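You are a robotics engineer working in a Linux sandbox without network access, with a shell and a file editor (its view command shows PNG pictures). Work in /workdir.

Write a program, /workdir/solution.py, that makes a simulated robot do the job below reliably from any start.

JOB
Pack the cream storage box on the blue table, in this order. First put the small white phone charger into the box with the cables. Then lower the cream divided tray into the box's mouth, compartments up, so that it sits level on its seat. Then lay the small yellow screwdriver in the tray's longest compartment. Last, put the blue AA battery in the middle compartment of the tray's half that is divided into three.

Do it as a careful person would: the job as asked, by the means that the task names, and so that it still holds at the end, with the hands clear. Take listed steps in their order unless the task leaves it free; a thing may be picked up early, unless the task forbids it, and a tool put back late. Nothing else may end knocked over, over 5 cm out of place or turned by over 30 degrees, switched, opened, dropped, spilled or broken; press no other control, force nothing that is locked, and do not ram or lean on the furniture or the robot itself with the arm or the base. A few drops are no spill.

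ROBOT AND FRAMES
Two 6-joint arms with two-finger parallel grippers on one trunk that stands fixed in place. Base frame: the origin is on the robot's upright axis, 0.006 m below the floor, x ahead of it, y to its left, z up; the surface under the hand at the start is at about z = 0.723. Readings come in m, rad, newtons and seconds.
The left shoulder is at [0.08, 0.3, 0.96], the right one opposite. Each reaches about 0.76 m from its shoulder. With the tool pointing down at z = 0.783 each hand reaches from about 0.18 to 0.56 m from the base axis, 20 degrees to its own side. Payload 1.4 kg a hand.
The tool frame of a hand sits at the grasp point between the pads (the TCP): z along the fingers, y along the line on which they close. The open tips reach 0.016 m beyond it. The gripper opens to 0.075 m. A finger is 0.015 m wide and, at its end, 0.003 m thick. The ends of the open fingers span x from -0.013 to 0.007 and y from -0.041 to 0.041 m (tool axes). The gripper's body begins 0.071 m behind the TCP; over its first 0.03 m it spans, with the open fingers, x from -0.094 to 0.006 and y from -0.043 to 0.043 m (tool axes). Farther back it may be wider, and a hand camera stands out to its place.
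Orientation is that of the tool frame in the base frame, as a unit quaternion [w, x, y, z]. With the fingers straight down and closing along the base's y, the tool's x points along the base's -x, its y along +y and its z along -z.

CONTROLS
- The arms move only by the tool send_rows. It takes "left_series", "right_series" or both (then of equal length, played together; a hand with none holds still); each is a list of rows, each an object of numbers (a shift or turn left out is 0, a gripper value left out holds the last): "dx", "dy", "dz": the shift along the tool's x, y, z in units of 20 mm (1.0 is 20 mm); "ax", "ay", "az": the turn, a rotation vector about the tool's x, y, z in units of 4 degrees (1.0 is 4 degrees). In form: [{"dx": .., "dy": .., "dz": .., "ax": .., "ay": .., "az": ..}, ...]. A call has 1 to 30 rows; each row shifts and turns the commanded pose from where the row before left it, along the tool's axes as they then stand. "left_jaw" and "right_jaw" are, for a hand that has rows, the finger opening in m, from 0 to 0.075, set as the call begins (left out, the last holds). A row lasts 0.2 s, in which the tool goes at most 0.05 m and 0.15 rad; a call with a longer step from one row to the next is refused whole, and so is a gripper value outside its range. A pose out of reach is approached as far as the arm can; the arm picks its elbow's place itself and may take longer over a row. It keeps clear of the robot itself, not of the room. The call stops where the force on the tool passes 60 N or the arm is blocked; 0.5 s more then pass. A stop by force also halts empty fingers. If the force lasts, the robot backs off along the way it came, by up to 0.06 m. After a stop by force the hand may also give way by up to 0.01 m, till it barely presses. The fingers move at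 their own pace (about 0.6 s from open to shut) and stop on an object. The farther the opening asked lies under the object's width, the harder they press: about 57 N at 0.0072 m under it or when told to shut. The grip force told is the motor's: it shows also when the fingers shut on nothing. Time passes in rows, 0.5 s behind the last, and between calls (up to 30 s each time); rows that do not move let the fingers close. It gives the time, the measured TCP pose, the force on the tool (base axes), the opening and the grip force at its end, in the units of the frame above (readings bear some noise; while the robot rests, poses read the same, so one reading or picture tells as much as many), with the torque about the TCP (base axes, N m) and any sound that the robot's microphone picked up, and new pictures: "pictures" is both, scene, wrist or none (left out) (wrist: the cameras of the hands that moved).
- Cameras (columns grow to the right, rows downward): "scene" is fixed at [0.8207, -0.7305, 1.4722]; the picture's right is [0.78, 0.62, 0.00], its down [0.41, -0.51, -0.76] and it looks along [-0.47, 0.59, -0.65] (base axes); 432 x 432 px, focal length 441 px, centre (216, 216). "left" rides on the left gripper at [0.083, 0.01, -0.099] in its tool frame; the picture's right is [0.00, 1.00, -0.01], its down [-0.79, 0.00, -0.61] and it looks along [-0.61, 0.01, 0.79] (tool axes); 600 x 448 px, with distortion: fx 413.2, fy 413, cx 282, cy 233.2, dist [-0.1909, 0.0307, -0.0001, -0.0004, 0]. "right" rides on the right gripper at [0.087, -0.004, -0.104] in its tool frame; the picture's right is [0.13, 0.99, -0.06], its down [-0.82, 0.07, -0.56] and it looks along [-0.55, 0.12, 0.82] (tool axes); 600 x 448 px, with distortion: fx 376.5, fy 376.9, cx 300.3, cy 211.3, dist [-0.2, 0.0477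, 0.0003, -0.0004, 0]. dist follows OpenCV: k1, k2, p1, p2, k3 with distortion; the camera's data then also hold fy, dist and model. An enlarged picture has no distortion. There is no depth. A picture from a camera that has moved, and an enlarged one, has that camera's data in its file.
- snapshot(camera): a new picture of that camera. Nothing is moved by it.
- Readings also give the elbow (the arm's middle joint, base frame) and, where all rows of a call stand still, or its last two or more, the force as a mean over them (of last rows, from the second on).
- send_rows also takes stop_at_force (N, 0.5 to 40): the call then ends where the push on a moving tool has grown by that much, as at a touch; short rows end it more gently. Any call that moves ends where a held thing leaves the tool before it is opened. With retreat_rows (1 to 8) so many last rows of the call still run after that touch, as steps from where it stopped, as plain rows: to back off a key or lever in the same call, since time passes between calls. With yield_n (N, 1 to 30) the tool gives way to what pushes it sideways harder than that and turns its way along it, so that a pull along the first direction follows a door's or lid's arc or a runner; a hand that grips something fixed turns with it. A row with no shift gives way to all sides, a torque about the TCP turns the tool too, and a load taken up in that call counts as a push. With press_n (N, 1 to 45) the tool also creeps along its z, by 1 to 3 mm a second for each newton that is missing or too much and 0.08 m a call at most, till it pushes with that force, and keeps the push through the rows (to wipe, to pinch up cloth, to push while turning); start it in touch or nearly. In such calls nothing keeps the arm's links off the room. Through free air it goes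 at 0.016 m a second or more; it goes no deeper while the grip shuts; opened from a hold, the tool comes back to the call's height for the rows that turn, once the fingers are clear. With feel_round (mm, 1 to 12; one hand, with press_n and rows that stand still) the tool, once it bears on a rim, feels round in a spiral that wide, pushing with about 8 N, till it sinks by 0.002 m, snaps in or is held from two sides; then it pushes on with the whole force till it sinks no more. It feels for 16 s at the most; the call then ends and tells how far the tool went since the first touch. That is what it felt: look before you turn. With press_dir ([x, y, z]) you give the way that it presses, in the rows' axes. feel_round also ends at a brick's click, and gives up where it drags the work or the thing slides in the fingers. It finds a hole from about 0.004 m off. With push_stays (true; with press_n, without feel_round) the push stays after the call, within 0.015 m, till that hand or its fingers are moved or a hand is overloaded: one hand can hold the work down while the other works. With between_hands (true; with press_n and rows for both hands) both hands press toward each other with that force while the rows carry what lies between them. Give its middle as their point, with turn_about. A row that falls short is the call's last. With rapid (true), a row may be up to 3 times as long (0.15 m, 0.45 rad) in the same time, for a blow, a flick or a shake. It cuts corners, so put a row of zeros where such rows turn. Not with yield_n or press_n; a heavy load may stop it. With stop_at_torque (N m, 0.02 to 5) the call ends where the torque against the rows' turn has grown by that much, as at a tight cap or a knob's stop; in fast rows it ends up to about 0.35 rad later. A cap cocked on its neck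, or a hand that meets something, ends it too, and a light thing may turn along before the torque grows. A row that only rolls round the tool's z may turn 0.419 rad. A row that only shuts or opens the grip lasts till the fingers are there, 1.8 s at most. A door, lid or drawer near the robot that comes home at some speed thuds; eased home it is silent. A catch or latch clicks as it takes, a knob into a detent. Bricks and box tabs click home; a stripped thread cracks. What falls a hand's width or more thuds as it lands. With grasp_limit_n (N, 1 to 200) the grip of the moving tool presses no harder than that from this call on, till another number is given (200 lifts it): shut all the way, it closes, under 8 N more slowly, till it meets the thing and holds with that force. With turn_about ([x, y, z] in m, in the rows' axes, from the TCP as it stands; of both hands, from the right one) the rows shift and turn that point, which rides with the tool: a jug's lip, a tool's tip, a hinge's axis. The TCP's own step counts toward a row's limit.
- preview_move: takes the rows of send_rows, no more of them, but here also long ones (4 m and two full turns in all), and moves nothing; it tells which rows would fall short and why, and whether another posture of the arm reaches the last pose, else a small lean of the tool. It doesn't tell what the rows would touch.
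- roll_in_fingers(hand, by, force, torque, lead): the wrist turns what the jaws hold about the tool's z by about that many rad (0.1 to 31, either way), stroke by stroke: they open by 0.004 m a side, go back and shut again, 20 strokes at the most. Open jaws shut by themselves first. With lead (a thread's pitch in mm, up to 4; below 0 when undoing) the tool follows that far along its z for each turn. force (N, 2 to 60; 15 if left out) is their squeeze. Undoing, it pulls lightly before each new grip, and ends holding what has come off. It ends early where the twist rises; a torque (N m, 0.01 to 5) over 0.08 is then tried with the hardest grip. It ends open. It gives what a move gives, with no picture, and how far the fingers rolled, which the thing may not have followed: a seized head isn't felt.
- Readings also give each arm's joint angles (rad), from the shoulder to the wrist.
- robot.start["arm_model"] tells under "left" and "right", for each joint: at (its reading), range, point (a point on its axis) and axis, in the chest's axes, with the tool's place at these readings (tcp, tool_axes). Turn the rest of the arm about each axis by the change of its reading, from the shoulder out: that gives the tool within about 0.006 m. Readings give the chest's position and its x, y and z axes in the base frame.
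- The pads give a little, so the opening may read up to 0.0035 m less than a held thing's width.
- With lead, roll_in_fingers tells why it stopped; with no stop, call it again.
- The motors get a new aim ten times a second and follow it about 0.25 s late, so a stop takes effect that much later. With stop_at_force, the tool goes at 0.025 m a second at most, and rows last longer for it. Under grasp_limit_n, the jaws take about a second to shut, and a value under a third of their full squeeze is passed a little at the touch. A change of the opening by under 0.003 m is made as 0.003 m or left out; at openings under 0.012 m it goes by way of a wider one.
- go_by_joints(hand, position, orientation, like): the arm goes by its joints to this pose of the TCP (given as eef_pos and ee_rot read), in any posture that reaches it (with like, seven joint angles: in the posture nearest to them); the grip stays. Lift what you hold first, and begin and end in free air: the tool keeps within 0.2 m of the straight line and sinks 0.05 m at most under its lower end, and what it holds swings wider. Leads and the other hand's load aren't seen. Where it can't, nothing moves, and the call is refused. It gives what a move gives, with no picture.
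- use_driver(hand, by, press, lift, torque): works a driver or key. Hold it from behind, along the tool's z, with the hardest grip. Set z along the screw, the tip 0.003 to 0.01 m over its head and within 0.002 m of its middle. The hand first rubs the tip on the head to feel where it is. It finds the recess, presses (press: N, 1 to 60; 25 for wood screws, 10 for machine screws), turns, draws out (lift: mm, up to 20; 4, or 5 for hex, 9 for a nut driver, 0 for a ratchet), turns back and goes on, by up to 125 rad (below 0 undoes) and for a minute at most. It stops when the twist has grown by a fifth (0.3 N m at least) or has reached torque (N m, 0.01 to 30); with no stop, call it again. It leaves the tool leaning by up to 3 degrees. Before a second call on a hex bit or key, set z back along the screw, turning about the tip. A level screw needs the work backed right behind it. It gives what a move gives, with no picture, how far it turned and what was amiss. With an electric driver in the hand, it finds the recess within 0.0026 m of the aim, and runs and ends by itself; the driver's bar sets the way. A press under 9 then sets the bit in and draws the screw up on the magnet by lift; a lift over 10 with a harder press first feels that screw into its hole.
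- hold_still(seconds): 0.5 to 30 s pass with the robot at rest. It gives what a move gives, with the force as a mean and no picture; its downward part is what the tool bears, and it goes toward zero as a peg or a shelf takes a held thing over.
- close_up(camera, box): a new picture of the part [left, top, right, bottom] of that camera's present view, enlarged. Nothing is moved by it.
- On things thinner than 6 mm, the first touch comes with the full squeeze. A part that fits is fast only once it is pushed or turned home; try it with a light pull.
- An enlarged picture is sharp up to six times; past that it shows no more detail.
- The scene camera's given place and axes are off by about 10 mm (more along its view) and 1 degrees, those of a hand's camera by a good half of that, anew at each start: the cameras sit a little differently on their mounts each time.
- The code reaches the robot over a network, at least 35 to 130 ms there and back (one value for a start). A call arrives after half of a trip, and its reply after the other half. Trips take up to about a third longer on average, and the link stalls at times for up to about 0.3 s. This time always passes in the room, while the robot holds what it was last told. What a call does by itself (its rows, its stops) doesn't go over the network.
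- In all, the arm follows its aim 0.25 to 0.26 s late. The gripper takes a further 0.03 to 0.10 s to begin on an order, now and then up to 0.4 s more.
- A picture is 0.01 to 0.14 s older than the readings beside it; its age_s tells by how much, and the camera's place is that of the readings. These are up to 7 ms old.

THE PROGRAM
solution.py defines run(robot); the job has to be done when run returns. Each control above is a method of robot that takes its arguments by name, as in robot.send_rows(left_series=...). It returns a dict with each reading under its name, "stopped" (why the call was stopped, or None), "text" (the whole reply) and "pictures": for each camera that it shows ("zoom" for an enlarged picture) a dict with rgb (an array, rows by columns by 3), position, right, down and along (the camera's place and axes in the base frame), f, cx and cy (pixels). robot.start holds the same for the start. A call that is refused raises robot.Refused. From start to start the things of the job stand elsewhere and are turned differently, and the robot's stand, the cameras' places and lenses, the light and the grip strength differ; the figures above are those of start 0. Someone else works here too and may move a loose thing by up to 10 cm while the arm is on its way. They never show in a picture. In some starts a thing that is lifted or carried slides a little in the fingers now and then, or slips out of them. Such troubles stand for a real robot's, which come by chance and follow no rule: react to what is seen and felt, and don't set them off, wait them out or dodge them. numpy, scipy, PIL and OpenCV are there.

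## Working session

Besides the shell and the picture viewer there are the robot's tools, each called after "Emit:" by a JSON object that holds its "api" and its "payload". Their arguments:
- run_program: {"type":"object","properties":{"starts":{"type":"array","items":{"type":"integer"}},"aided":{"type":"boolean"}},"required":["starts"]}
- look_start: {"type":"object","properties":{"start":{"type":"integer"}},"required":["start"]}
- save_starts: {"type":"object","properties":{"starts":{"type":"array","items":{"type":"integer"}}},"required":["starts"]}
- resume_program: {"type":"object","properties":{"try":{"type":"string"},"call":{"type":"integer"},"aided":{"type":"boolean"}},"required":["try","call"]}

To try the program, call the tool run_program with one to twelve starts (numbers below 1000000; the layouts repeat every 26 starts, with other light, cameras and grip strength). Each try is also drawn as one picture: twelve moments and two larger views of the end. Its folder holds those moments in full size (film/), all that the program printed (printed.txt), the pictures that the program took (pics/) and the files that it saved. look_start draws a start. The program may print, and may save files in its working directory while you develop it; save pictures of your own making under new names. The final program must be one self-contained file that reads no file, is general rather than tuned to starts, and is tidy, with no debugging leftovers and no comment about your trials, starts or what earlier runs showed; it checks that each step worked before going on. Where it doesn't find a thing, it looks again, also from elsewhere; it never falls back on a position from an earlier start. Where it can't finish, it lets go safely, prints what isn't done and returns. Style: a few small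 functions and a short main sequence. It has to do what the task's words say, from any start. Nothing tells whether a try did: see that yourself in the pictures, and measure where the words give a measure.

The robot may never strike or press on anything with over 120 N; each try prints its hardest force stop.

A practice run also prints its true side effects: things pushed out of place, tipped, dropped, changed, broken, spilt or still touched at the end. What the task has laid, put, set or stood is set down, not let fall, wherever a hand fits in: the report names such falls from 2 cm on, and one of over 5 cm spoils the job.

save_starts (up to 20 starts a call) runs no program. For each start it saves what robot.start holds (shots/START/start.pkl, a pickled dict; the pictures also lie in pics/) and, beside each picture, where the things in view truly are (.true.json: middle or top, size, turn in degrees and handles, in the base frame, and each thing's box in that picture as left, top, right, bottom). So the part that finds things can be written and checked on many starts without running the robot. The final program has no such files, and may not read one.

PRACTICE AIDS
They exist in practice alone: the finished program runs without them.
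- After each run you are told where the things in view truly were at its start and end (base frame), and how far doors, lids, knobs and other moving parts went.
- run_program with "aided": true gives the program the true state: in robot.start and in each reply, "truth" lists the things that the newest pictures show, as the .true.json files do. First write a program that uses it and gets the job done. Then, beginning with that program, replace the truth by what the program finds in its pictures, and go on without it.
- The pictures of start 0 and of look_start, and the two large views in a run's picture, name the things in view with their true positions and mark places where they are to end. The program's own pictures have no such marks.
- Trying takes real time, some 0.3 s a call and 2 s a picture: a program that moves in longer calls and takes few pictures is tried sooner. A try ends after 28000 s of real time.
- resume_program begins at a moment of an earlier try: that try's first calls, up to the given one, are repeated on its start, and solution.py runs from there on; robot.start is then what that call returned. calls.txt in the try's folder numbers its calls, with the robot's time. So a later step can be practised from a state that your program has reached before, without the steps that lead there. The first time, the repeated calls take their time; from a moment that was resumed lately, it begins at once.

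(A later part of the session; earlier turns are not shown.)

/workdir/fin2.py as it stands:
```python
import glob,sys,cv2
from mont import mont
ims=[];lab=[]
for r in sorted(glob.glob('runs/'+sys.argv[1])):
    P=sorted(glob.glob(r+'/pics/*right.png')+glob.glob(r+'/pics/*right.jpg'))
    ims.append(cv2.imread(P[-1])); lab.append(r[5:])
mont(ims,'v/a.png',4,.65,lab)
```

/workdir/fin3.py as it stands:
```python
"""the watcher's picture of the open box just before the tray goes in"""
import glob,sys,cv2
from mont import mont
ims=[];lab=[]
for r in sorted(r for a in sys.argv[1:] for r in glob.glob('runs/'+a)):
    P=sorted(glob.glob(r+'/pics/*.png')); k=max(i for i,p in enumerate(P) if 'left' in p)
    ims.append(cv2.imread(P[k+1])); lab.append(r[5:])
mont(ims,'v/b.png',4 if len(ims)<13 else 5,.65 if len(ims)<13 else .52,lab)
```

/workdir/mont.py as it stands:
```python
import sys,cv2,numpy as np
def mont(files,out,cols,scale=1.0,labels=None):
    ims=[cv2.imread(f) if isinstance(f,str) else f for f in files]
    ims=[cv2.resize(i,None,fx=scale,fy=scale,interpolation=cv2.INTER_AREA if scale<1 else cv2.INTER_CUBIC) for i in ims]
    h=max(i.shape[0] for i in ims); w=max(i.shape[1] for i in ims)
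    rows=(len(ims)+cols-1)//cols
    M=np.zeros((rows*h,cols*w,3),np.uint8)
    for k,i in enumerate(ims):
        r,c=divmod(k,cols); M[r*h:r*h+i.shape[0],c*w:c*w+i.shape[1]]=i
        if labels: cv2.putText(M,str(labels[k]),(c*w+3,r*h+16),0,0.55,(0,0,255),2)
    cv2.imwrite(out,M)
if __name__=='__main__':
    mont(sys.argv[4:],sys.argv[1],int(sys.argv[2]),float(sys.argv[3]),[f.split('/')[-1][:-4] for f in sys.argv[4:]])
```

View /workdir/v/b.png

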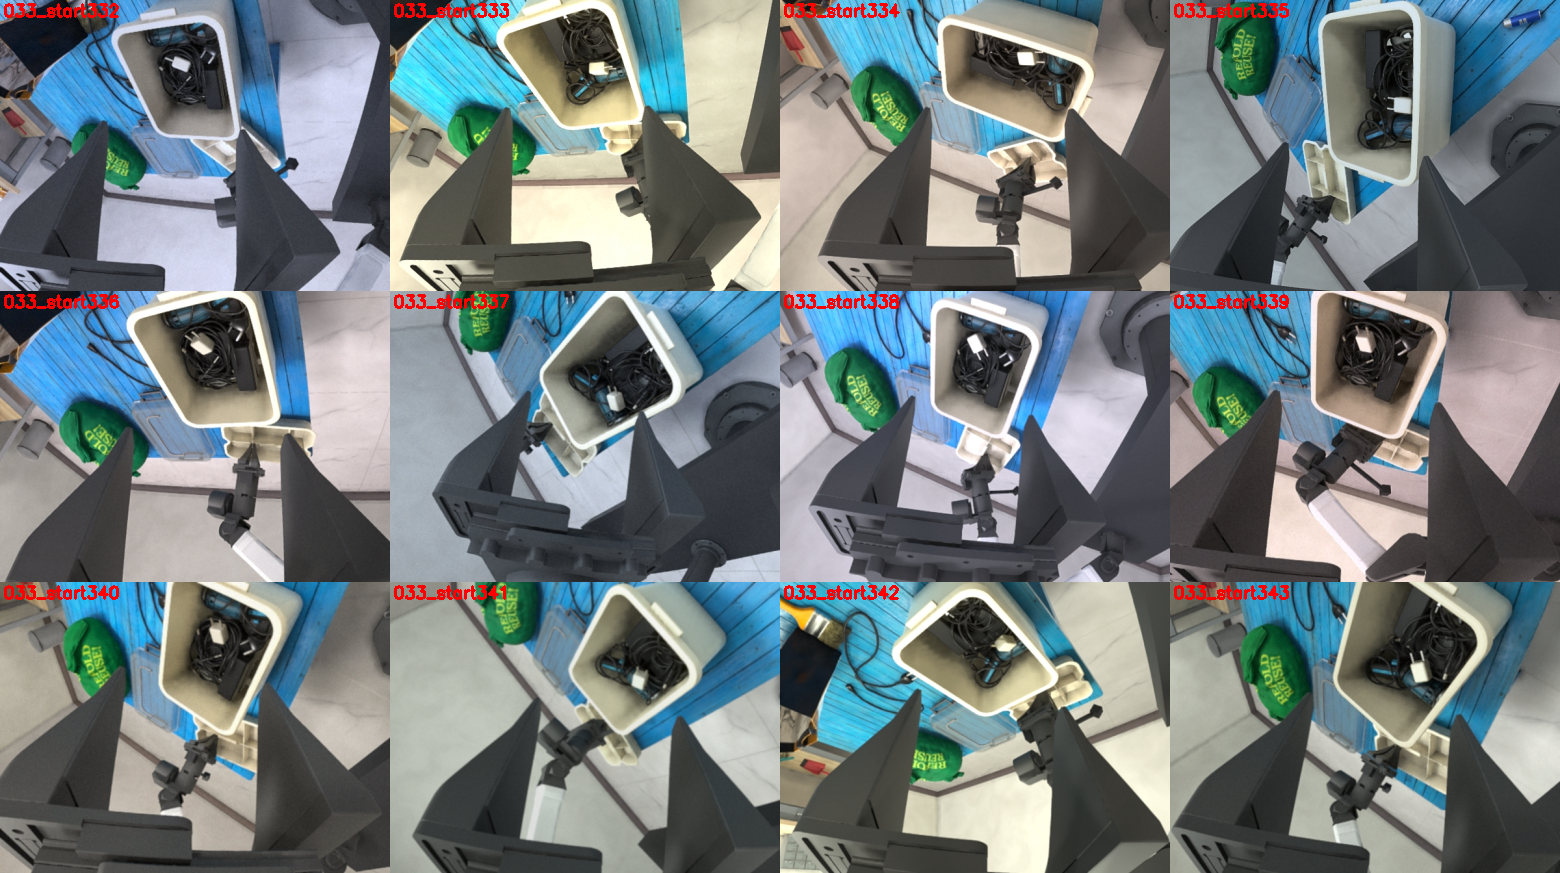

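Emit:
{"api": "run_program", "payload": {"starts": [344,345,346,347,348,349,350,351,352,353,354,355]}}

```text
start 344: the program ran to its end; ended at 305 s after 193 calls; force stops 0; side effects: none; picture: runs/034_start344/film.png
truly, at the start (base frame, m): phone charger middle [0.411, -0.27, 0.729], turned -172.0 degrees; divided tray middle [0.431, 0.231, 0.737], turned 93.0 degrees; tray seat in the storage box's mouth top [0.452, -0.086, 0.838], turned -6.0 degrees; small screwdriver middle [0.438, -0.423, 0.724], turned 24.0 degrees; long tray compartment top [0.468, 0.265, 0.721], turned 93.0 degrees; aa battery middle [0.338, -0.317, 0.725], turned -57.0 degrees; middle tray compartment top [0.392, 0.236, 0.721], turned 93.0 degrees; first audio cable jack middle [0.422, -0.125, 0.796], turned -67.0 degrees; laptop power adapter middle [0.476, -0.14, 0.796], turned -97.0 degrees; thin black cable middle [0.42, -0.112, 0.786]; monitor power adapter middle [0.406, -0.119, 0.767], turned 85.0 degrees; router power adapter middle [0.466, -0.127, 0.767], turned 85.0 degrees; coiled black cable middle [0.426, -0.096, 0.798]; storage box middle [0.452, -0.086, 0.796], turned -6.0 degrees; wide paint brush middle [0.603, -0.372, 0.726], turned -96.0 degrees; blower plug middle [0.499, -0.06, 0.784], turned 138.0 degrees
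truly, at the end (base frame, m): divided tray middle [0.45, -0.086, 0.858], turned 84.0 degrees; tray seat in the storage box's mouth top [0.452, -0.086, 0.838], turned -6.0 degrees; small screwdriver middle [0.497, -0.058, 0.847], turned 95.0 degrees; long tray compartment top [0.492, -0.058, 0.841], turned 84.0 degrees; aa battery middle [0.424, -0.074, 0.848], turned 99.0 degrees
truly, parts that move: left lid latch turns from 0 (shut) to 100 (open) degrees: 0.2 at the start, 0.2 to 0.2 on the way, 0.2 at the end; lid carry handle turns from 0 (shut) to 180 (open) degrees: -0 at the start, -0 to -0 on the way, -0 at the end; blower switch slides from 0 (shut) to 9 (open) mm: -0 at the start, -0 to -0 on the way, -0 at the end; right lid latch turns from 0 (shut) to 100 (open) degrees: 86.7 at the start, 86.7 to 86.7 on the way, 86.7 at the end
The box is packed.

start 345: the program ran to its end; ended at 433 s after 274 calls; force stops 0; side effects: aa battery was let fall 2 cm into its place; picture: runs/034_start345/film.png
truly, at the start (base frame, m): phone charger middle [0.477, -0.112, 0.797], turned -50.0 degrees; divided tray middle [0.59, 0.389, 0.806], turned -72.0 degrees; tray seat in the storage box's mouth top [0.638, 0.06, 0.915], turned -2.0 degrees; small screwdriver middle [0.551, -0.313, 0.791], turned 144.0 degrees; long tray compartment top [0.561, 0.343, 0.788], turned -72.0 degrees; aa battery middle [0.625, -0.297, 0.793], turned -89.0 degrees; middle tray compartment top [0.632, 0.394, 0.788], turned -72.0 degrees; hot air blower middle [0.642, 0.142, 0.853], turned 3.0 degrees; blower cord middle [0.657, 0.147, 0.868]; coiled cable jack middle [0.573, 0.047, 0.872], turned 16.0 degrees; coiled cable USB plug middle [0.565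, -0.034, 0.862], turned -167.0 degrees; modem middle [0.627, 0.097, 0.805], turned 88.0 degrees; coiled black cable middle [0.611, 0.047, 0.871]; grey cable middle [0.593, -0.03, 0.853]; black audio cable middle [0.601, -0.034, 0.861]; storage box middle [0.638, 0.06, 0.869], turned -2.0 degrees
truly, at the end (base frame, m): divided tray middle [0.635, 0.062, 0.936], turned -92.0 degrees; tray seat in the storage box's mouth top [0.635, 0.06, 0.915], turned -1.0 degrees; small screwdriver middle [0.599, 0.037, 0.924], turned 121.0 degrees; long tray compartment top [0.592, 0.029, 0.918], turned -92.0 degrees; aa battery middle [0.702, 0.051, 0.925], turned -80.0 degrees; middle tray compartment top [0.677, 0.053, 0.918], turned -92.0 degrees
truly, parts that move: blower switch slides from 0 (shut) to 9 (open) mm: -0 at the start, -0 to -0 on the way, -0 at the end; left lid latch turns from 0 (shut) to 100 (open) degrees: 0 at the start, 0 to 0 on the way, 0 at the end
Setback: it slipped out of the fingers
The box is packed.

start 346: the program ran to its end; ended at 348 s after 218 calls; force stops 0; side effects: none; picture: runs/034_start346/film.png
truly, at the start (base frame, m): phone charger middle [0.354, -0.364, 0.801], turned 154.0 degrees; divided tray middle [0.445, 0.323, 0.81], turned -123.0 degrees; tray seat in the storage box's mouth top [0.472, -0.028, 0.921], turned 2.0 degrees; small screwdriver middle [0.449, -0.387, 0.795], turned -50.0 degrees; long tray compartment top [0.39, 0.317, 0.792], turned -123.0 degrees; aa battery middle [0.545, -0.221, 0.797], turned -5.0 degrees; middle tray compartment top [0.476, 0.293, 0.792], turned -123.0 degrees; black audio cable middle [0.44, -0.125, 0.866]; grey cable middle [0.431, -0.122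, 0.858]; grey cable USB plug middle [0.464, -0.118, 0.871], turned -85.0 degrees; first audio cable jack middle [0.446, -0.075, 0.874], turned -59.0 degrees; monitor power adapter middle [0.428, -0.071, 0.843], turned 93.0 degrees; laptop power adapter middle [0.506, -0.084, 0.875], turned -89.0 degrees; thin black cable middle [0.441, -0.062, 0.864]; router power adapter middle [0.494, -0.071, 0.843], turned 93.0 degrees; coiled cable jack middle [0.406, -0.045, 0.876], turned 19.0 degrees
truly, at the end (base frame, m): divided tray middle [0.472, -0.027, 0.942], turned -88.0 degrees; tray seat in the storage box's mouth top [0.472, -0.028, 0.921], turned 2.0 degrees; small screwdriver middle [0.435, -0.063, 0.93], turned 118.0 degrees; long tray compartment top [0.431, -0.063, 0.924], turned -88.0 degrees; aa battery middle [0.511, -0.001, 0.931], turned -14.0 degrees; middle tray compartment top [0.515, -0.034, 0.924], turned -88.0 degrees
truly, parts that move: blower switch slides from 0 (shut) to 10 (open) mm: -0 at the start, -0 to -0 on the way, -0 at the end; blower fan turns from 0 (shut) to 360 (open) degrees: -0 at the start, -0 to -0 on the way, -0 at the end; left lid latch turns from 0 (shut) to 100 (open) degrees: 0 at the start, 0 to 0 on the way, 0 at the end; lid carry handle turns from 0 (shut) to 180 (open) degrees: -0 at the start, -0 to -0 on the way, -0 at the end; right lid latch turns from 0 (shut) to 100 (open) degrees: 86.5 at the start, 86.5 to 86.5 on the way, 86.5 at the end
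The box is packed.

start 347: the program ran to its end; ended at 299 s after 190 calls; force stops 0; side effects: none; picture: runs/034_start347/film.png
truly, at the start (base frame, m): phone charger middle [0.32, -0.35, 0.725], turned 119.0 degrees; divided tray middle [0.416, 0.218, 0.733], turned -138.0 degrees; tray seat in the storage box's mouth top [0.444, -0.097, 0.831], turned -7.0 degrees; small screwdriver middle [0.445, -0.306, 0.72], turned -133.0 degrees; long tray compartment top [0.367, 0.225, 0.717], turned -138.0 degrees; aa battery middle [0.289, -0.263, 0.721], turned -133.0 degrees; middle tray compartment top [0.435, 0.184, 0.717], turned -138.0 degrees; black audio cable middle [0.403, -0.179, 0.783]; coiled cable USB plug middle [0.371, -0.176, 0.784], turned -172.0 degrees; grey cable middle [0.396, -0.175, 0.776]; first audio cable jack middle [0.415, -0.135, 0.79], turned -68.0 degrees; laptop power adapter middle [0.467, -0.151, 0.79], turned -98.0 degrees; thin black cable middle [0.413, -0.123, 0.781]; monitor power adapter middle [0.399, -0.129, 0.762], turned 84.0 degrees; router power adapter middle [0.458, -0.138, 0.762], turned 84.0 degrees; coiled black cable middle [0.419, -0.108, 0.792]
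truly, at the end (base frame, m): divided tray middle [0.446, -0.097, 0.85], turned -97.0 degrees; tray seat in the storage box's mouth top [0.444, -0.097, 0.831], turned -7.0 degrees; small screwdriver middle [0.401, -0.122, 0.839], turned -103.0 degrees; long tray compartment top [0.404, -0.123, 0.834], turned -97.0 degrees; aa battery middle [0.484, -0.113, 0.841], turned -71.0 degrees; middle tray compartment top [0.482, -0.109, 0.834], turned -97.0 degrees
truly, parts that move: left lid latch turns from 0 (shut) to 100 (open) degrees: 0.1 at the start, 0.1 to 0.1 on the way, 0.1 at the end; blower switch slides from 0 (shut) to 8 (open) mm: -0 at the start, -0 to -0 on the way, -0 at the end; lid carry handle turns from 0 (shut) to 180 (open) degrees: -0 at the start, -0 to -0 on the way, -0 at the end; right lid latch turns from 0 (shut) to 100 (open) degrees: 86.7 at the start, 86.7 to 86.7 on the way, 86.7 at the end
The box is packed.

start 348: the program ran to its end; ended at 320 s after 202 calls; force stops 0; side effects: none; picture: runs/034_start348/film.png
truly, at the start (base frame, m): phone charger middle [0.386, -0.326, 0.786], turned -18.0 degrees; divided tray middle [0.479, 0.352, 0.795], turned 93.0 degrees; tray seat in the storage box's mouth top [0.453, -0.003, 0.902], turned 160.0 degrees; small screwdriver middle [0.48, -0.452, 0.781], turned 74.0 degrees; long tray compartment top [0.518, 0.388, 0.778], turned 93.0 degrees; aa battery middle [0.37, -0.222, 0.783], turned 132.0 degrees; middle tray compartment top [0.437, 0.358, 0.778], turned 93.0 degrees; blower cord middle [0.409, -0.078, 0.854]; hot air blower middle [0.425, -0.078, 0.841], turned 165.0 degrees; laptop power adapter middle [0.441, 0.059, 0.857], turned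 70.0 degrees; storage box middle [0.453, -0.003, 0.857], turned 160.0 degrees; coiled black cable middle [0.482, 0.002, 0.859]; wide paint brush middle [0.688, -0.322, 0.783], turned -91.0 degrees; storage box lid middle [0.733, 0.269, 0.801], turned -92.0 degrees; left lid latch middle [0.738, 0.419, 0.787], turned to 0.0 degrees (shut 0.0, open 100.0); lid carry handle middle [0.774, 0.267, 0.814], turned to -0.0 degrees (shut 0.0, open 180.0)
truly, at the end (base frame, m): divided tray middle [0.452, -0.002, 0.923], turned 70.0 degrees; tray seat in the storage box's mouth top [0.453, -0.004, 0.902], turned 160.0 degrees
truly, parts that move: left lid latch turns from 0 (shut) to 100 (open) degrees: 0 at the start, 0 to 0 on the way, 0 at the end; lid carry handle turns from 0 (shut) to 180 (open) degrees: -0 at the start, -0 to -0 on the way, -0 at the end; right lid latch turns from 0 (shut) to 100 (open) degrees: 86.5 at the start, 86.5 to 86.5 on the way, 86.5 at the end; blower switch slides from 0 (shut) to 9 (open) mm: -0 at the start, -0 to -0 on the way, -0 at the end; blower fan turns from 0 (shut) to 360 (open) degrees: -0 at the start, -0 to -0 on the way, 0 at the end
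Setback: the fingers missed it
The box is packed.

start 349: the program ran to its end; ended at 318 s after 187 calls; force stops 0; side effects: none; picture: runs/034_start349/film.png
truly, at the start (base frame, m): phone charger middle [0.61, -0.284, 0.732], turned 144.0 degrees; divided tray middle [0.509, 0.288, 0.741], turned -174.0 degrees; tray seat in the storage box's mouth top [0.543, -0.069, 0.84], turned 8.0 degrees; small screwdriver middle [0.634, -0.385, 0.727], turned 168.0 degrees; long tray compartment top [0.473, 0.323, 0.724], turned -174.0 degrees; aa battery middle [0.545, -0.343, 0.728], turned 134.0 degrees; middle tray compartment top [0.505, 0.249, 0.724], turned -174.0 degrees; grey cable middle [0.515, -0.158, 0.784]; black audio cable middle [0.523, -0.16, 0.791]; first audio cable jack middle [0.523, -0.114, 0.799], turned -54.0 degrees; coiled cable jack middle [0.486, -0.09, 0.801], turned 25.0 degrees; monitor power adapter middle [0.506, -0.112, 0.77], turned 99.0 degrees; thin black cable middle [0.518, -0.102, 0.789]; coiled black cable middle [0.52, -0.086, 0.8]; laptop power adapter middle [0.578, -0.116, 0.799], turned -83.0 degrees; router power adapter middle [0.566, -0.105, 0.77], turned 99.0 degrees
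truly, at the end (base frame, m): divided tray middle [0.544, -0.069, 0.859], turned -82.0 degrees; tray seat in the storage box's mouth top [0.543, -0.069, 0.84], turned 8.0 degrees; small screwdriver middle [0.512, -0.109, 0.849], turned -89.0 degrees; long tray compartment top [0.51, -0.106, 0.843], turned -82.0 degrees; aa battery middle [0.579, -0.072, 0.849], turned -170.0 degrees; middle tray compartment top [0.583, -0.072, 0.843], turned -82.0 degrees
truly, parts that move: blower switch slides from 0 (shut) to 9 (open) mm: -0 at the start, -0 to -0 on the way, -0 at the end; left lid latch turns from 0 (shut) to 100 (open) degrees: 0.2 at the start, 0.2 to 0.2 on the way, 0.2 at the end; lid carry handle turns from 0 (shut) to 180 (open) degrees: -0 at the start, -0 to -0 on the way, -0 at the end; right lid latch turns from 0 (shut) to 100 (open) degrees: 91.6 at the start, 91.6 to 91.6 on the way, 91.6 at the end
The box is packed.

start 350: the program ran to its end; ended at 349 s after 208 calls; force stops 0; side effects: none; picture: runs/034_start350/film.png
truly, at the start (base frame, m): phone charger middle [0.515, -0.277, 0.798], turned 61.0 degrees; divided tray middle [0.588, 0.272, 0.808], turned -16.0 degrees; tray seat in the storage box's mouth top [0.567, -0.071, 0.916], turned -3.0 degrees; small screwdriver middle [0.718, -0.341, 0.793], turned 63.0 degrees; long tray compartment top [0.609, 0.222, 0.79], turned -16.0 degrees; aa battery middle [0.615, -0.265, 0.795], turned -120.0 degrees; middle tray compartment top [0.608, 0.31, 0.79], turned -16.0 degrees; coiled cable USB plug middle [0.492, -0.163, 0.863], turned -168.0 degrees; grey cable middle [0.519, -0.159, 0.855]; black audio cable middle [0.528, -0.163, 0.862]; first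 audio cable jack middle [0.538, -0.114, 0.871], turned -64.0 degrees; monitor power adapter middle [0.52, -0.109, 0.84], turned 89.0 degrees; coiled cable jack middle [0.501, -0.082, 0.873], turned 15.0 degrees; thin black cable middle [0.534, -0.101, 0.86]; coiled black cable middle [0.539, -0.084, 0.872]; storage box middle [0.567, -0.071, 0.87], turned -3.0 degrees
truly, at the end (base frame, m): divided tray middle [0.568, -0.071, 0.937], turned -93.0 degrees; tray seat in the storage box's mouth top [0.567, -0.07, 0.916], turned -3.0 degrees; small screwdriver middle [0.528, -0.098, 0.925], turned 103.0 degrees; aa battery middle [0.602, -0.08, 0.927], turned 171.0 degrees
truly, parts that move: blower switch slides from 0 (shut) to 9 (open) mm: -0 at the start, -0 to -0 on the way, -0 at the end
The box is packed.

start 351: the program ran to its end; ended at 334 s after 196 calls; force stops 0; side effects: none; picture: runs/034_start351/film.png
truly, at the start (base frame, m): phone charger middle [0.414, -0.308, 0.731], turned -178.0 degrees; divided tray middle [0.396, 0.345, 0.74], turned -81.0 degrees; tray seat in the storage box's mouth top [0.465, 0.021, 0.84], turned -9.0 degrees; small screwdriver middle [0.595, -0.276, 0.726], turned -22.0 degrees; long tray compartment top [0.362, 0.308, 0.723], turned -81.0 degrees; aa battery middle [0.483, -0.341, 0.727], turned 60.0 degrees; middle tray compartment top [0.435, 0.344, 0.723], turned -81.0 degrees; black audio cable middle [0.42, -0.062, 0.791]; grey cable middle [0.412, -0.058, 0.783]; laptop power adapter middle [0.486, -0.035, 0.798], turned -99.0 degrees; first audio cable jack middle [0.433, -0.017, 0.798], turned -70.0 degrees; coiled cable jack middle [0.403, 0.016, 0.8], turned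 9.0 degrees; storage box middle [0.465, 0.021, 0.798], turned -9.0 degrees; coiled black cable middle [0.438, 0.011, 0.8]; storage box lid middle [0.678, 0.326, 0.745], turned -86.0 degrees; monitor power adapter middle [0.417, -0.011, 0.769], turned 83.0 degrees
truly, at the end (base frame, m): divided tray middle [0.466, 0.019, 0.86], turned 81.0 degrees; tray seat in the storage box's mouth top [0.465, 0.021, 0.84], turned -9.0 degrees; small screwdriver middle [0.517, 0.045, 0.849], turned 104.0 degrees; long tray compartment top [0.509, 0.045, 0.843], turned 81.0 degrees; aa battery middle [0.433, 0.036, 0.85], turned 110.0 degrees; middle tray compartment top [0.428, 0.033, 0.843], turned 81.0 degrees
truly, parts that move: lid carry handle turns from 0 (shut) to 180 (open) degrees: -0 at the start, -0 to -0 on the way, -0 at the end; right lid latch turns from 0 (shut) to 100 (open) degrees: 92.3 at the start, 92.3 to 92.3 on the way, 92.3 at the end; blower switch slides from 0 (shut) to 9 (open) mm: -0 at the start, -0 to -0 on the way, -0 at the end; left lid latch turns from 0 (shut) to 100 (open) degrees: 0.2 at the start, 0.2 to 0.2 on the way, 0.2 at the end
The box is packed.

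start 352: the program ran to its end; ended at 294 s after 190 calls; force stops 0; side effects: none; picture: runs/034_start352/film.png
truly, at the start (base frame, m): phone charger middle [0.387, -0.201, 0.718], turned 63.0 degrees; divided tray middle [0.397, 0.312, 0.726], turned -139.0 degrees; tray seat in the storage box's mouth top [0.445, 0.035, 0.825], turned 0.0 degrees; small screwdriver middle [0.465, -0.335, 0.713], turned 86.0 degrees; long tray compartment top [0.348, 0.32, 0.71], turned -139.0 degrees; aa battery middle [0.461, -0.252, 0.714], turned 167.0 degrees; middle tray compartment top [0.416, 0.278, 0.71], turned -139.0 degrees; blower cord middle [0.46, 0.114, 0.782]; hot air blower middle [0.446, 0.11, 0.769], turned 4.0 degrees; coiled cable USB plug middle [0.381, -0.052, 0.778], turned -165.0 degrees; black audio cable middle [0.414, -0.051, 0.777]; blower plug middle [0.488, 0.065, 0.772], turned 144.0 degrees; grey cable middle [0.406, -0.048, 0.769]; modem middle [0.434, 0.068, 0.726], turned 90.0 degrees; storage box middle [0.445, 0.035, 0.783], turned 0.0 degrees; storage box lid middle [0.655, 0.323, 0.731], turned -87.0 degrees
truly, at the end (base frame, m): divided tray middle [0.444, 0.036, 0.844], turned 90.0 degrees; tray seat in the storage box's mouth top [0.445, 0.035, 0.825], turned 0.0 degrees; small screwdriver middle [0.483, 0.074, 0.834], turned 105.0 degrees; long tray compartment top [0.482, 0.068, 0.828], turned 90.0 degrees
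truly, parts that move: blower switch slides from 0 (shut) to 9 (open) mm: -0 at the start, -0 to -0 on the way, -0 at the end
The box is packed.

start 353: the program ran to its end; ended at 312 s after 185 calls; force stops 0; side effects: none; picture: runs/034_start353/film.png
truly, at the start (base frame, m): phone charger middle [0.354, -0.27, 0.738], turned -168.0 degrees; divided tray middle [0.472, 0.303, 0.747], turned -27.0 degrees; tray seat in the storage box's mouth top [0.441, -0.077, 0.848], turned 0.0 degrees; small screwdriver middle [0.417, -0.363, 0.734], turned -1.0 degrees; long tray compartment top [0.483, 0.254, 0.731], turned -27.0 degrees; aa battery middle [0.511, -0.41, 0.735], turned -7.0 degrees; middle tray compartment top [0.497, 0.334, 0.731], turned -27.0 degrees; coiled cable USB plug middle [0.376, -0.167, 0.799], turned -165.0 degrees; black audio cable middle [0.409, -0.166, 0.798]; grey cable middle [0.401, -0.163, 0.791]; first audio cable jack middle [0.416, -0.12, 0.806], turned -61.0 degrees; laptop power adapter middle [0.471, -0.129, 0.806], turned -91.0 degrees; thin black cable middle [0.412, -0.107, 0.796]; monitor power adapter middle [0.399, -0.115, 0.777], turned 91.0 degrees; router power adapter middle [0.46, -0.117, 0.777], turned 91.0 degrees; coiled cable jack middle [0.381, -0.091, 0.808], turned 17.0 degrees
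truly, at the end (base frame, m): divided tray middle [0.441, -0.079, 0.868], turned -90.0 degrees; tray seat in the storage box's mouth top [0.441, -0.077, 0.848], turned 0.0 degrees; small screwdriver middle [0.403, -0.112, 0.857], turned 85.0 degrees; aa battery middle [0.474, -0.085, 0.858], turned 32.0 degrees; middle tray compartment top [0.48, -0.087, 0.851], turned -90.0 degrees
truly, parts that move: blower switch slides from 0 (shut) to 9 (open) mm: -0 at the start, -0 to -0 on the way, -0 at the end; left lid latch turns from 0 (shut) to 100 (open) degrees: 0.2 at the start, 0.2 to 0.2 on the way, 0.2 at the end; lid carry handle turns from 0 (shut) to 180 (open) degrees: -0 at the start, -0 to -0 on the way, -0 at the end; right lid latch turns from 0 (shut) to 100 (open) degrees: 86.7 at the start, 86.7 to 86.7 on the way, 86.7 at the end
The box is packed.

start 354: the program ran to its end; ended at 361 s after 205 calls; force stops 0; side effects: none; picture: runs/034_start354/film.png
truly, at the start (base frame, m): phone charger middle [0.309, -0.316, 0.714], turned -52.0 degrees; divided tray middle [0.491, 0.225, 0.723], turned 82.0 degrees; tray seat in the storage box's mouth top [0.427, -0.095, 0.819], turned 4.0 degrees; small screwdriver middle [0.447, -0.318, 0.71], turned -65.0 degrees; long tray compartment top [0.532, 0.251, 0.707], turned 82.0 degrees; aa battery middle [0.313, -0.379, 0.711], turned 117.0 degrees; middle tray compartment top [0.455, 0.237, 0.707], turned 82.0 degrees; black audio cable middle [0.404, -0.181, 0.772]; first audio cable jack middle [0.406, -0.137, 0.779], turned -56.0 degrees; thin cable jack middle [0.435, -0.142, 0.77], turned -169.0 degrees; laptop power adapter middle [0.46, -0.142, 0.779],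 turned -86.0 degrees; thin black cable middle [0.402, -0.125, 0.769]; monitor power adapter middle [0.39, -0.134, 0.751], turned 96.0 degrees; coiled cable jack middle [0.371, -0.113, 0.781], turned 22.0 degrees; coiled black cable middle [0.405, -0.109, 0.781]; router power adapter middle [0.448, -0.131, 0.751], turned 95.0 degrees
truly, at the end (base frame, m): divided tray middle [0.429, -0.094, 0.838], turned -86.0 degrees; tray seat in the storage box's mouth top [0.427, -0.095, 0.819], turned 4.0 degrees; small screwdriver middle [0.386, -0.13, 0.828], turned 105.0 degrees; long tray compartment top [0.394, -0.127, 0.822], turned -86.0 degrees; aa battery middle [0.458, -0.102, 0.828], turned -82.0 degrees; middle tray compartment top [0.466, -0.098, 0.822], turned -86.0 degrees
truly, parts that move: left lid latch turns from 0 (shut) to 100 (open) degrees: 0 at the start, 0 to 0 on the way, 0 at the end; lid carry handle turns from 0 (shut) to 180 (open) degrees: -0 at the start, -0 to -0 on the way, -0 at the end; blower switch slides from 0 (shut) to 8 (open) mm: -0 at the start, -0 to -0 on the way, -0 at the end; right lid latch turns from 0 (shut) to 100 (open) degrees: 94.4 at the start, 94.4 to 94.4 on the way, 94.4 at the end
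The box is packed.

start 355: the program ran to its end; ended at 300 s after 180 calls; force stops 0; side effects: none; picture: runs/034_start355/film.png
truly, at the start (base frame, m): phone charger middle [0.314, -0.407, 0.739], turned -42.0 degrees; divided tray middle [0.464, 0.229, 0.748], turned 5.0 degrees; tray seat in the storage box's mouth top [0.466, -0.136, 0.847], turned 175.0 degrees; small screwdriver middle [0.465, -0.379, 0.734], turned -174.0 degrees; long tray compartment top [0.499, 0.194, 0.731], turned 5.0 degrees; aa battery middle [0.327, -0.316, 0.736], turned 173.0 degrees; middle tray compartment top [0.468, 0.268, 0.731], turned 5.0 degrees; blower cord middle [0.444, -0.214, 0.804]; blower plug middle [0.42, -0.162, 0.793], turned -40.0 degrees; hot air blower middle [0.459, -0.211, 0.791], turned 179.0 degrees; storage box middle [0.466, -0.136, 0.805], turned 175.0 degrees; modem middle [0.475, -0.17, 0.747], turned -95.0 degrees; coiled black cable middle [0.492, -0.125, 0.807]; laptop power adapter middle [0.441, -0.083, 0.806], turned 84.0 degrees; router power adapter middle [0.451, -0.096, 0.777], turned -94.0 degrees; thin cable jack middle [0.466, -0.087, 0.797], turned 2.0 degrees
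truly, at the end (base frame, m): divided tray middle [0.467, -0.138, 0.867], turned 85.0 degrees; tray seat in the storage box's mouth top [0.466, -0.136, 0.847], turned 175.0 degrees; small screwdriver middle [0.508, -0.108, 0.856], turned 100.0 degrees; long tray compartment top [0.508, -0.11, 0.851], turned 85.0 degrees; aa battery middle [0.43, -0.128, 0.857], turned 172.0 degrees; middle tray compartment top [0.429, -0.127, 0.851], turned 85.0 degrees; storage box middle [0.466, -0.136, 0.805], turned 175.0 degrees
truly, parts that move: left lid latch turns from 0 (shut) to 100 (open) degrees: 0.1 at the start, 0.1 to 0.1 on the way, 0.1 at the end; blower switch slides from 0 (shut) to 9 (open) mm: -0 at the start, -0 to -0 on the way, -0 at the end; blower fan turns from 0 (shut) to 360 (open) degrees: 0 at the start, 0 to 0 on the way, -0 at the end; lid carry handle turns from 0 (shut) to 180 (open) degrees: -0 at the start, -0 to -0 on the way, -0 at the end; right lid latch turns from 0 (shut) to 100 (open) degrees: 86.6 at the start, 86.6 to 86.6 on the way, 86.6 at the end
The box is packed.
```

```bash
cd /workdir && cmp solution.py final_c.py && echo same && python fin2.py '034_*' && python fin3.py '034_*' && ls -la v/a.png v/b.png
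```

```text
same
-rw-r--r-- 1 agent agent 2335752 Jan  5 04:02 v/a.png
-rw-r--r-- 1 agent agent 2167401 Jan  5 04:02 v/b.png
```

View /workdir/v/a.png

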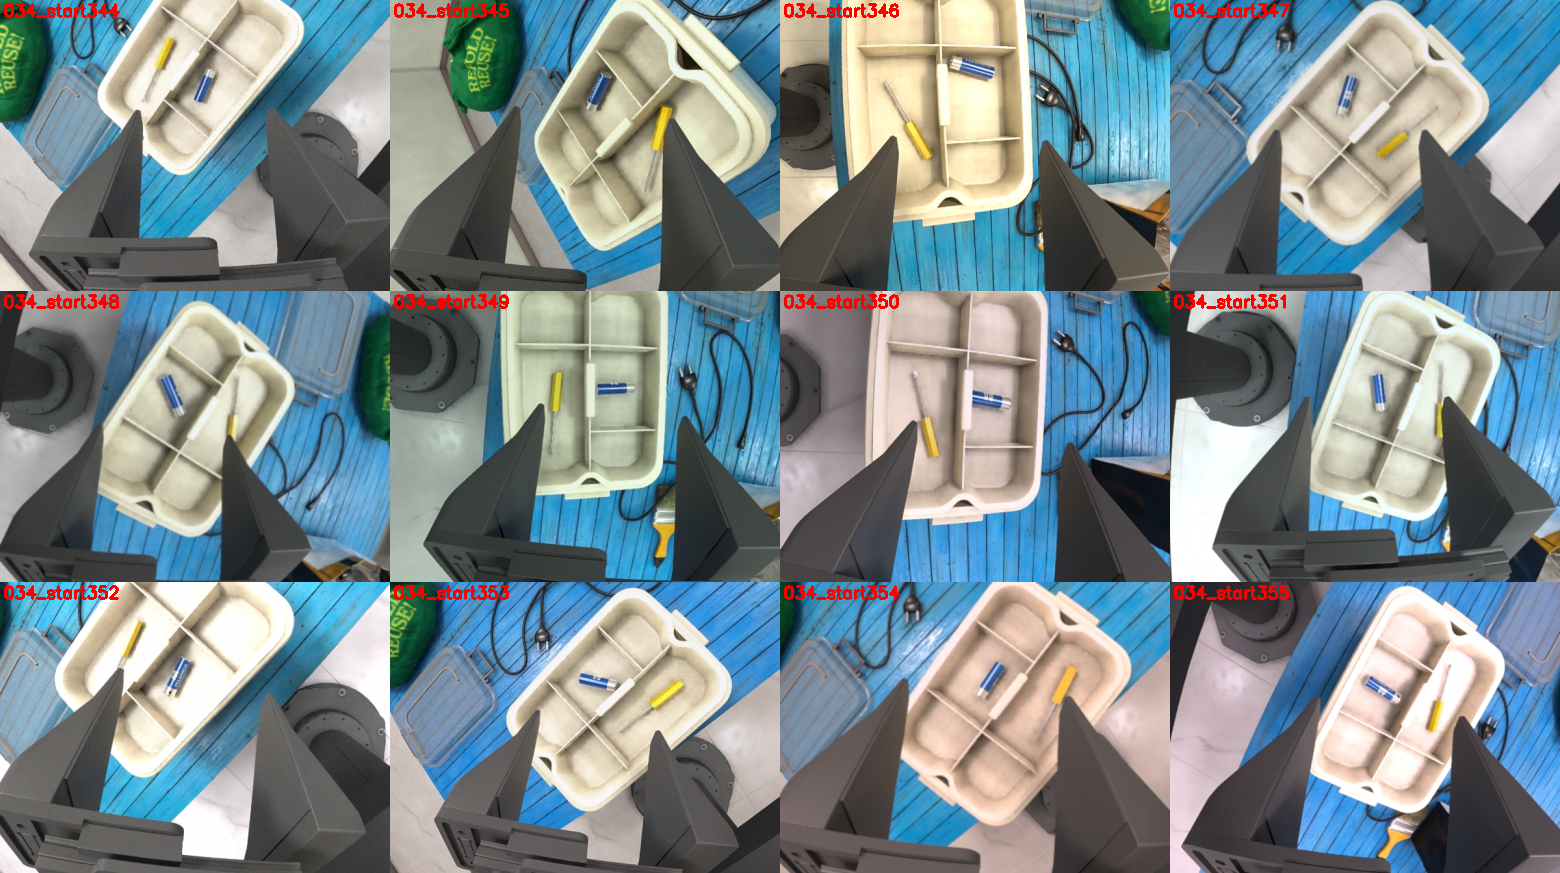

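View /workdir/v/b.png

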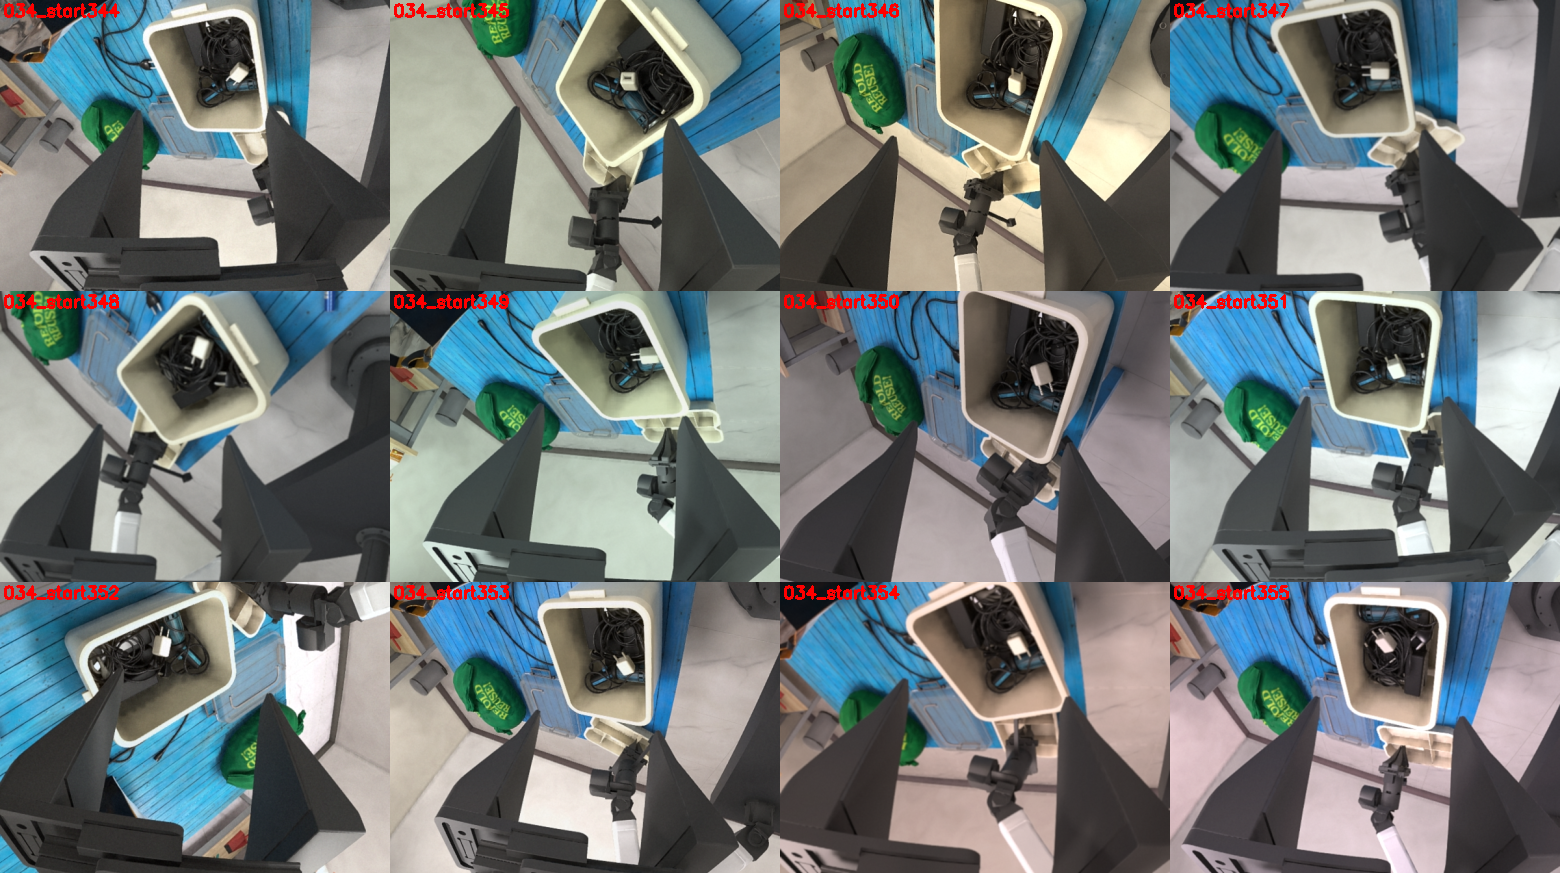

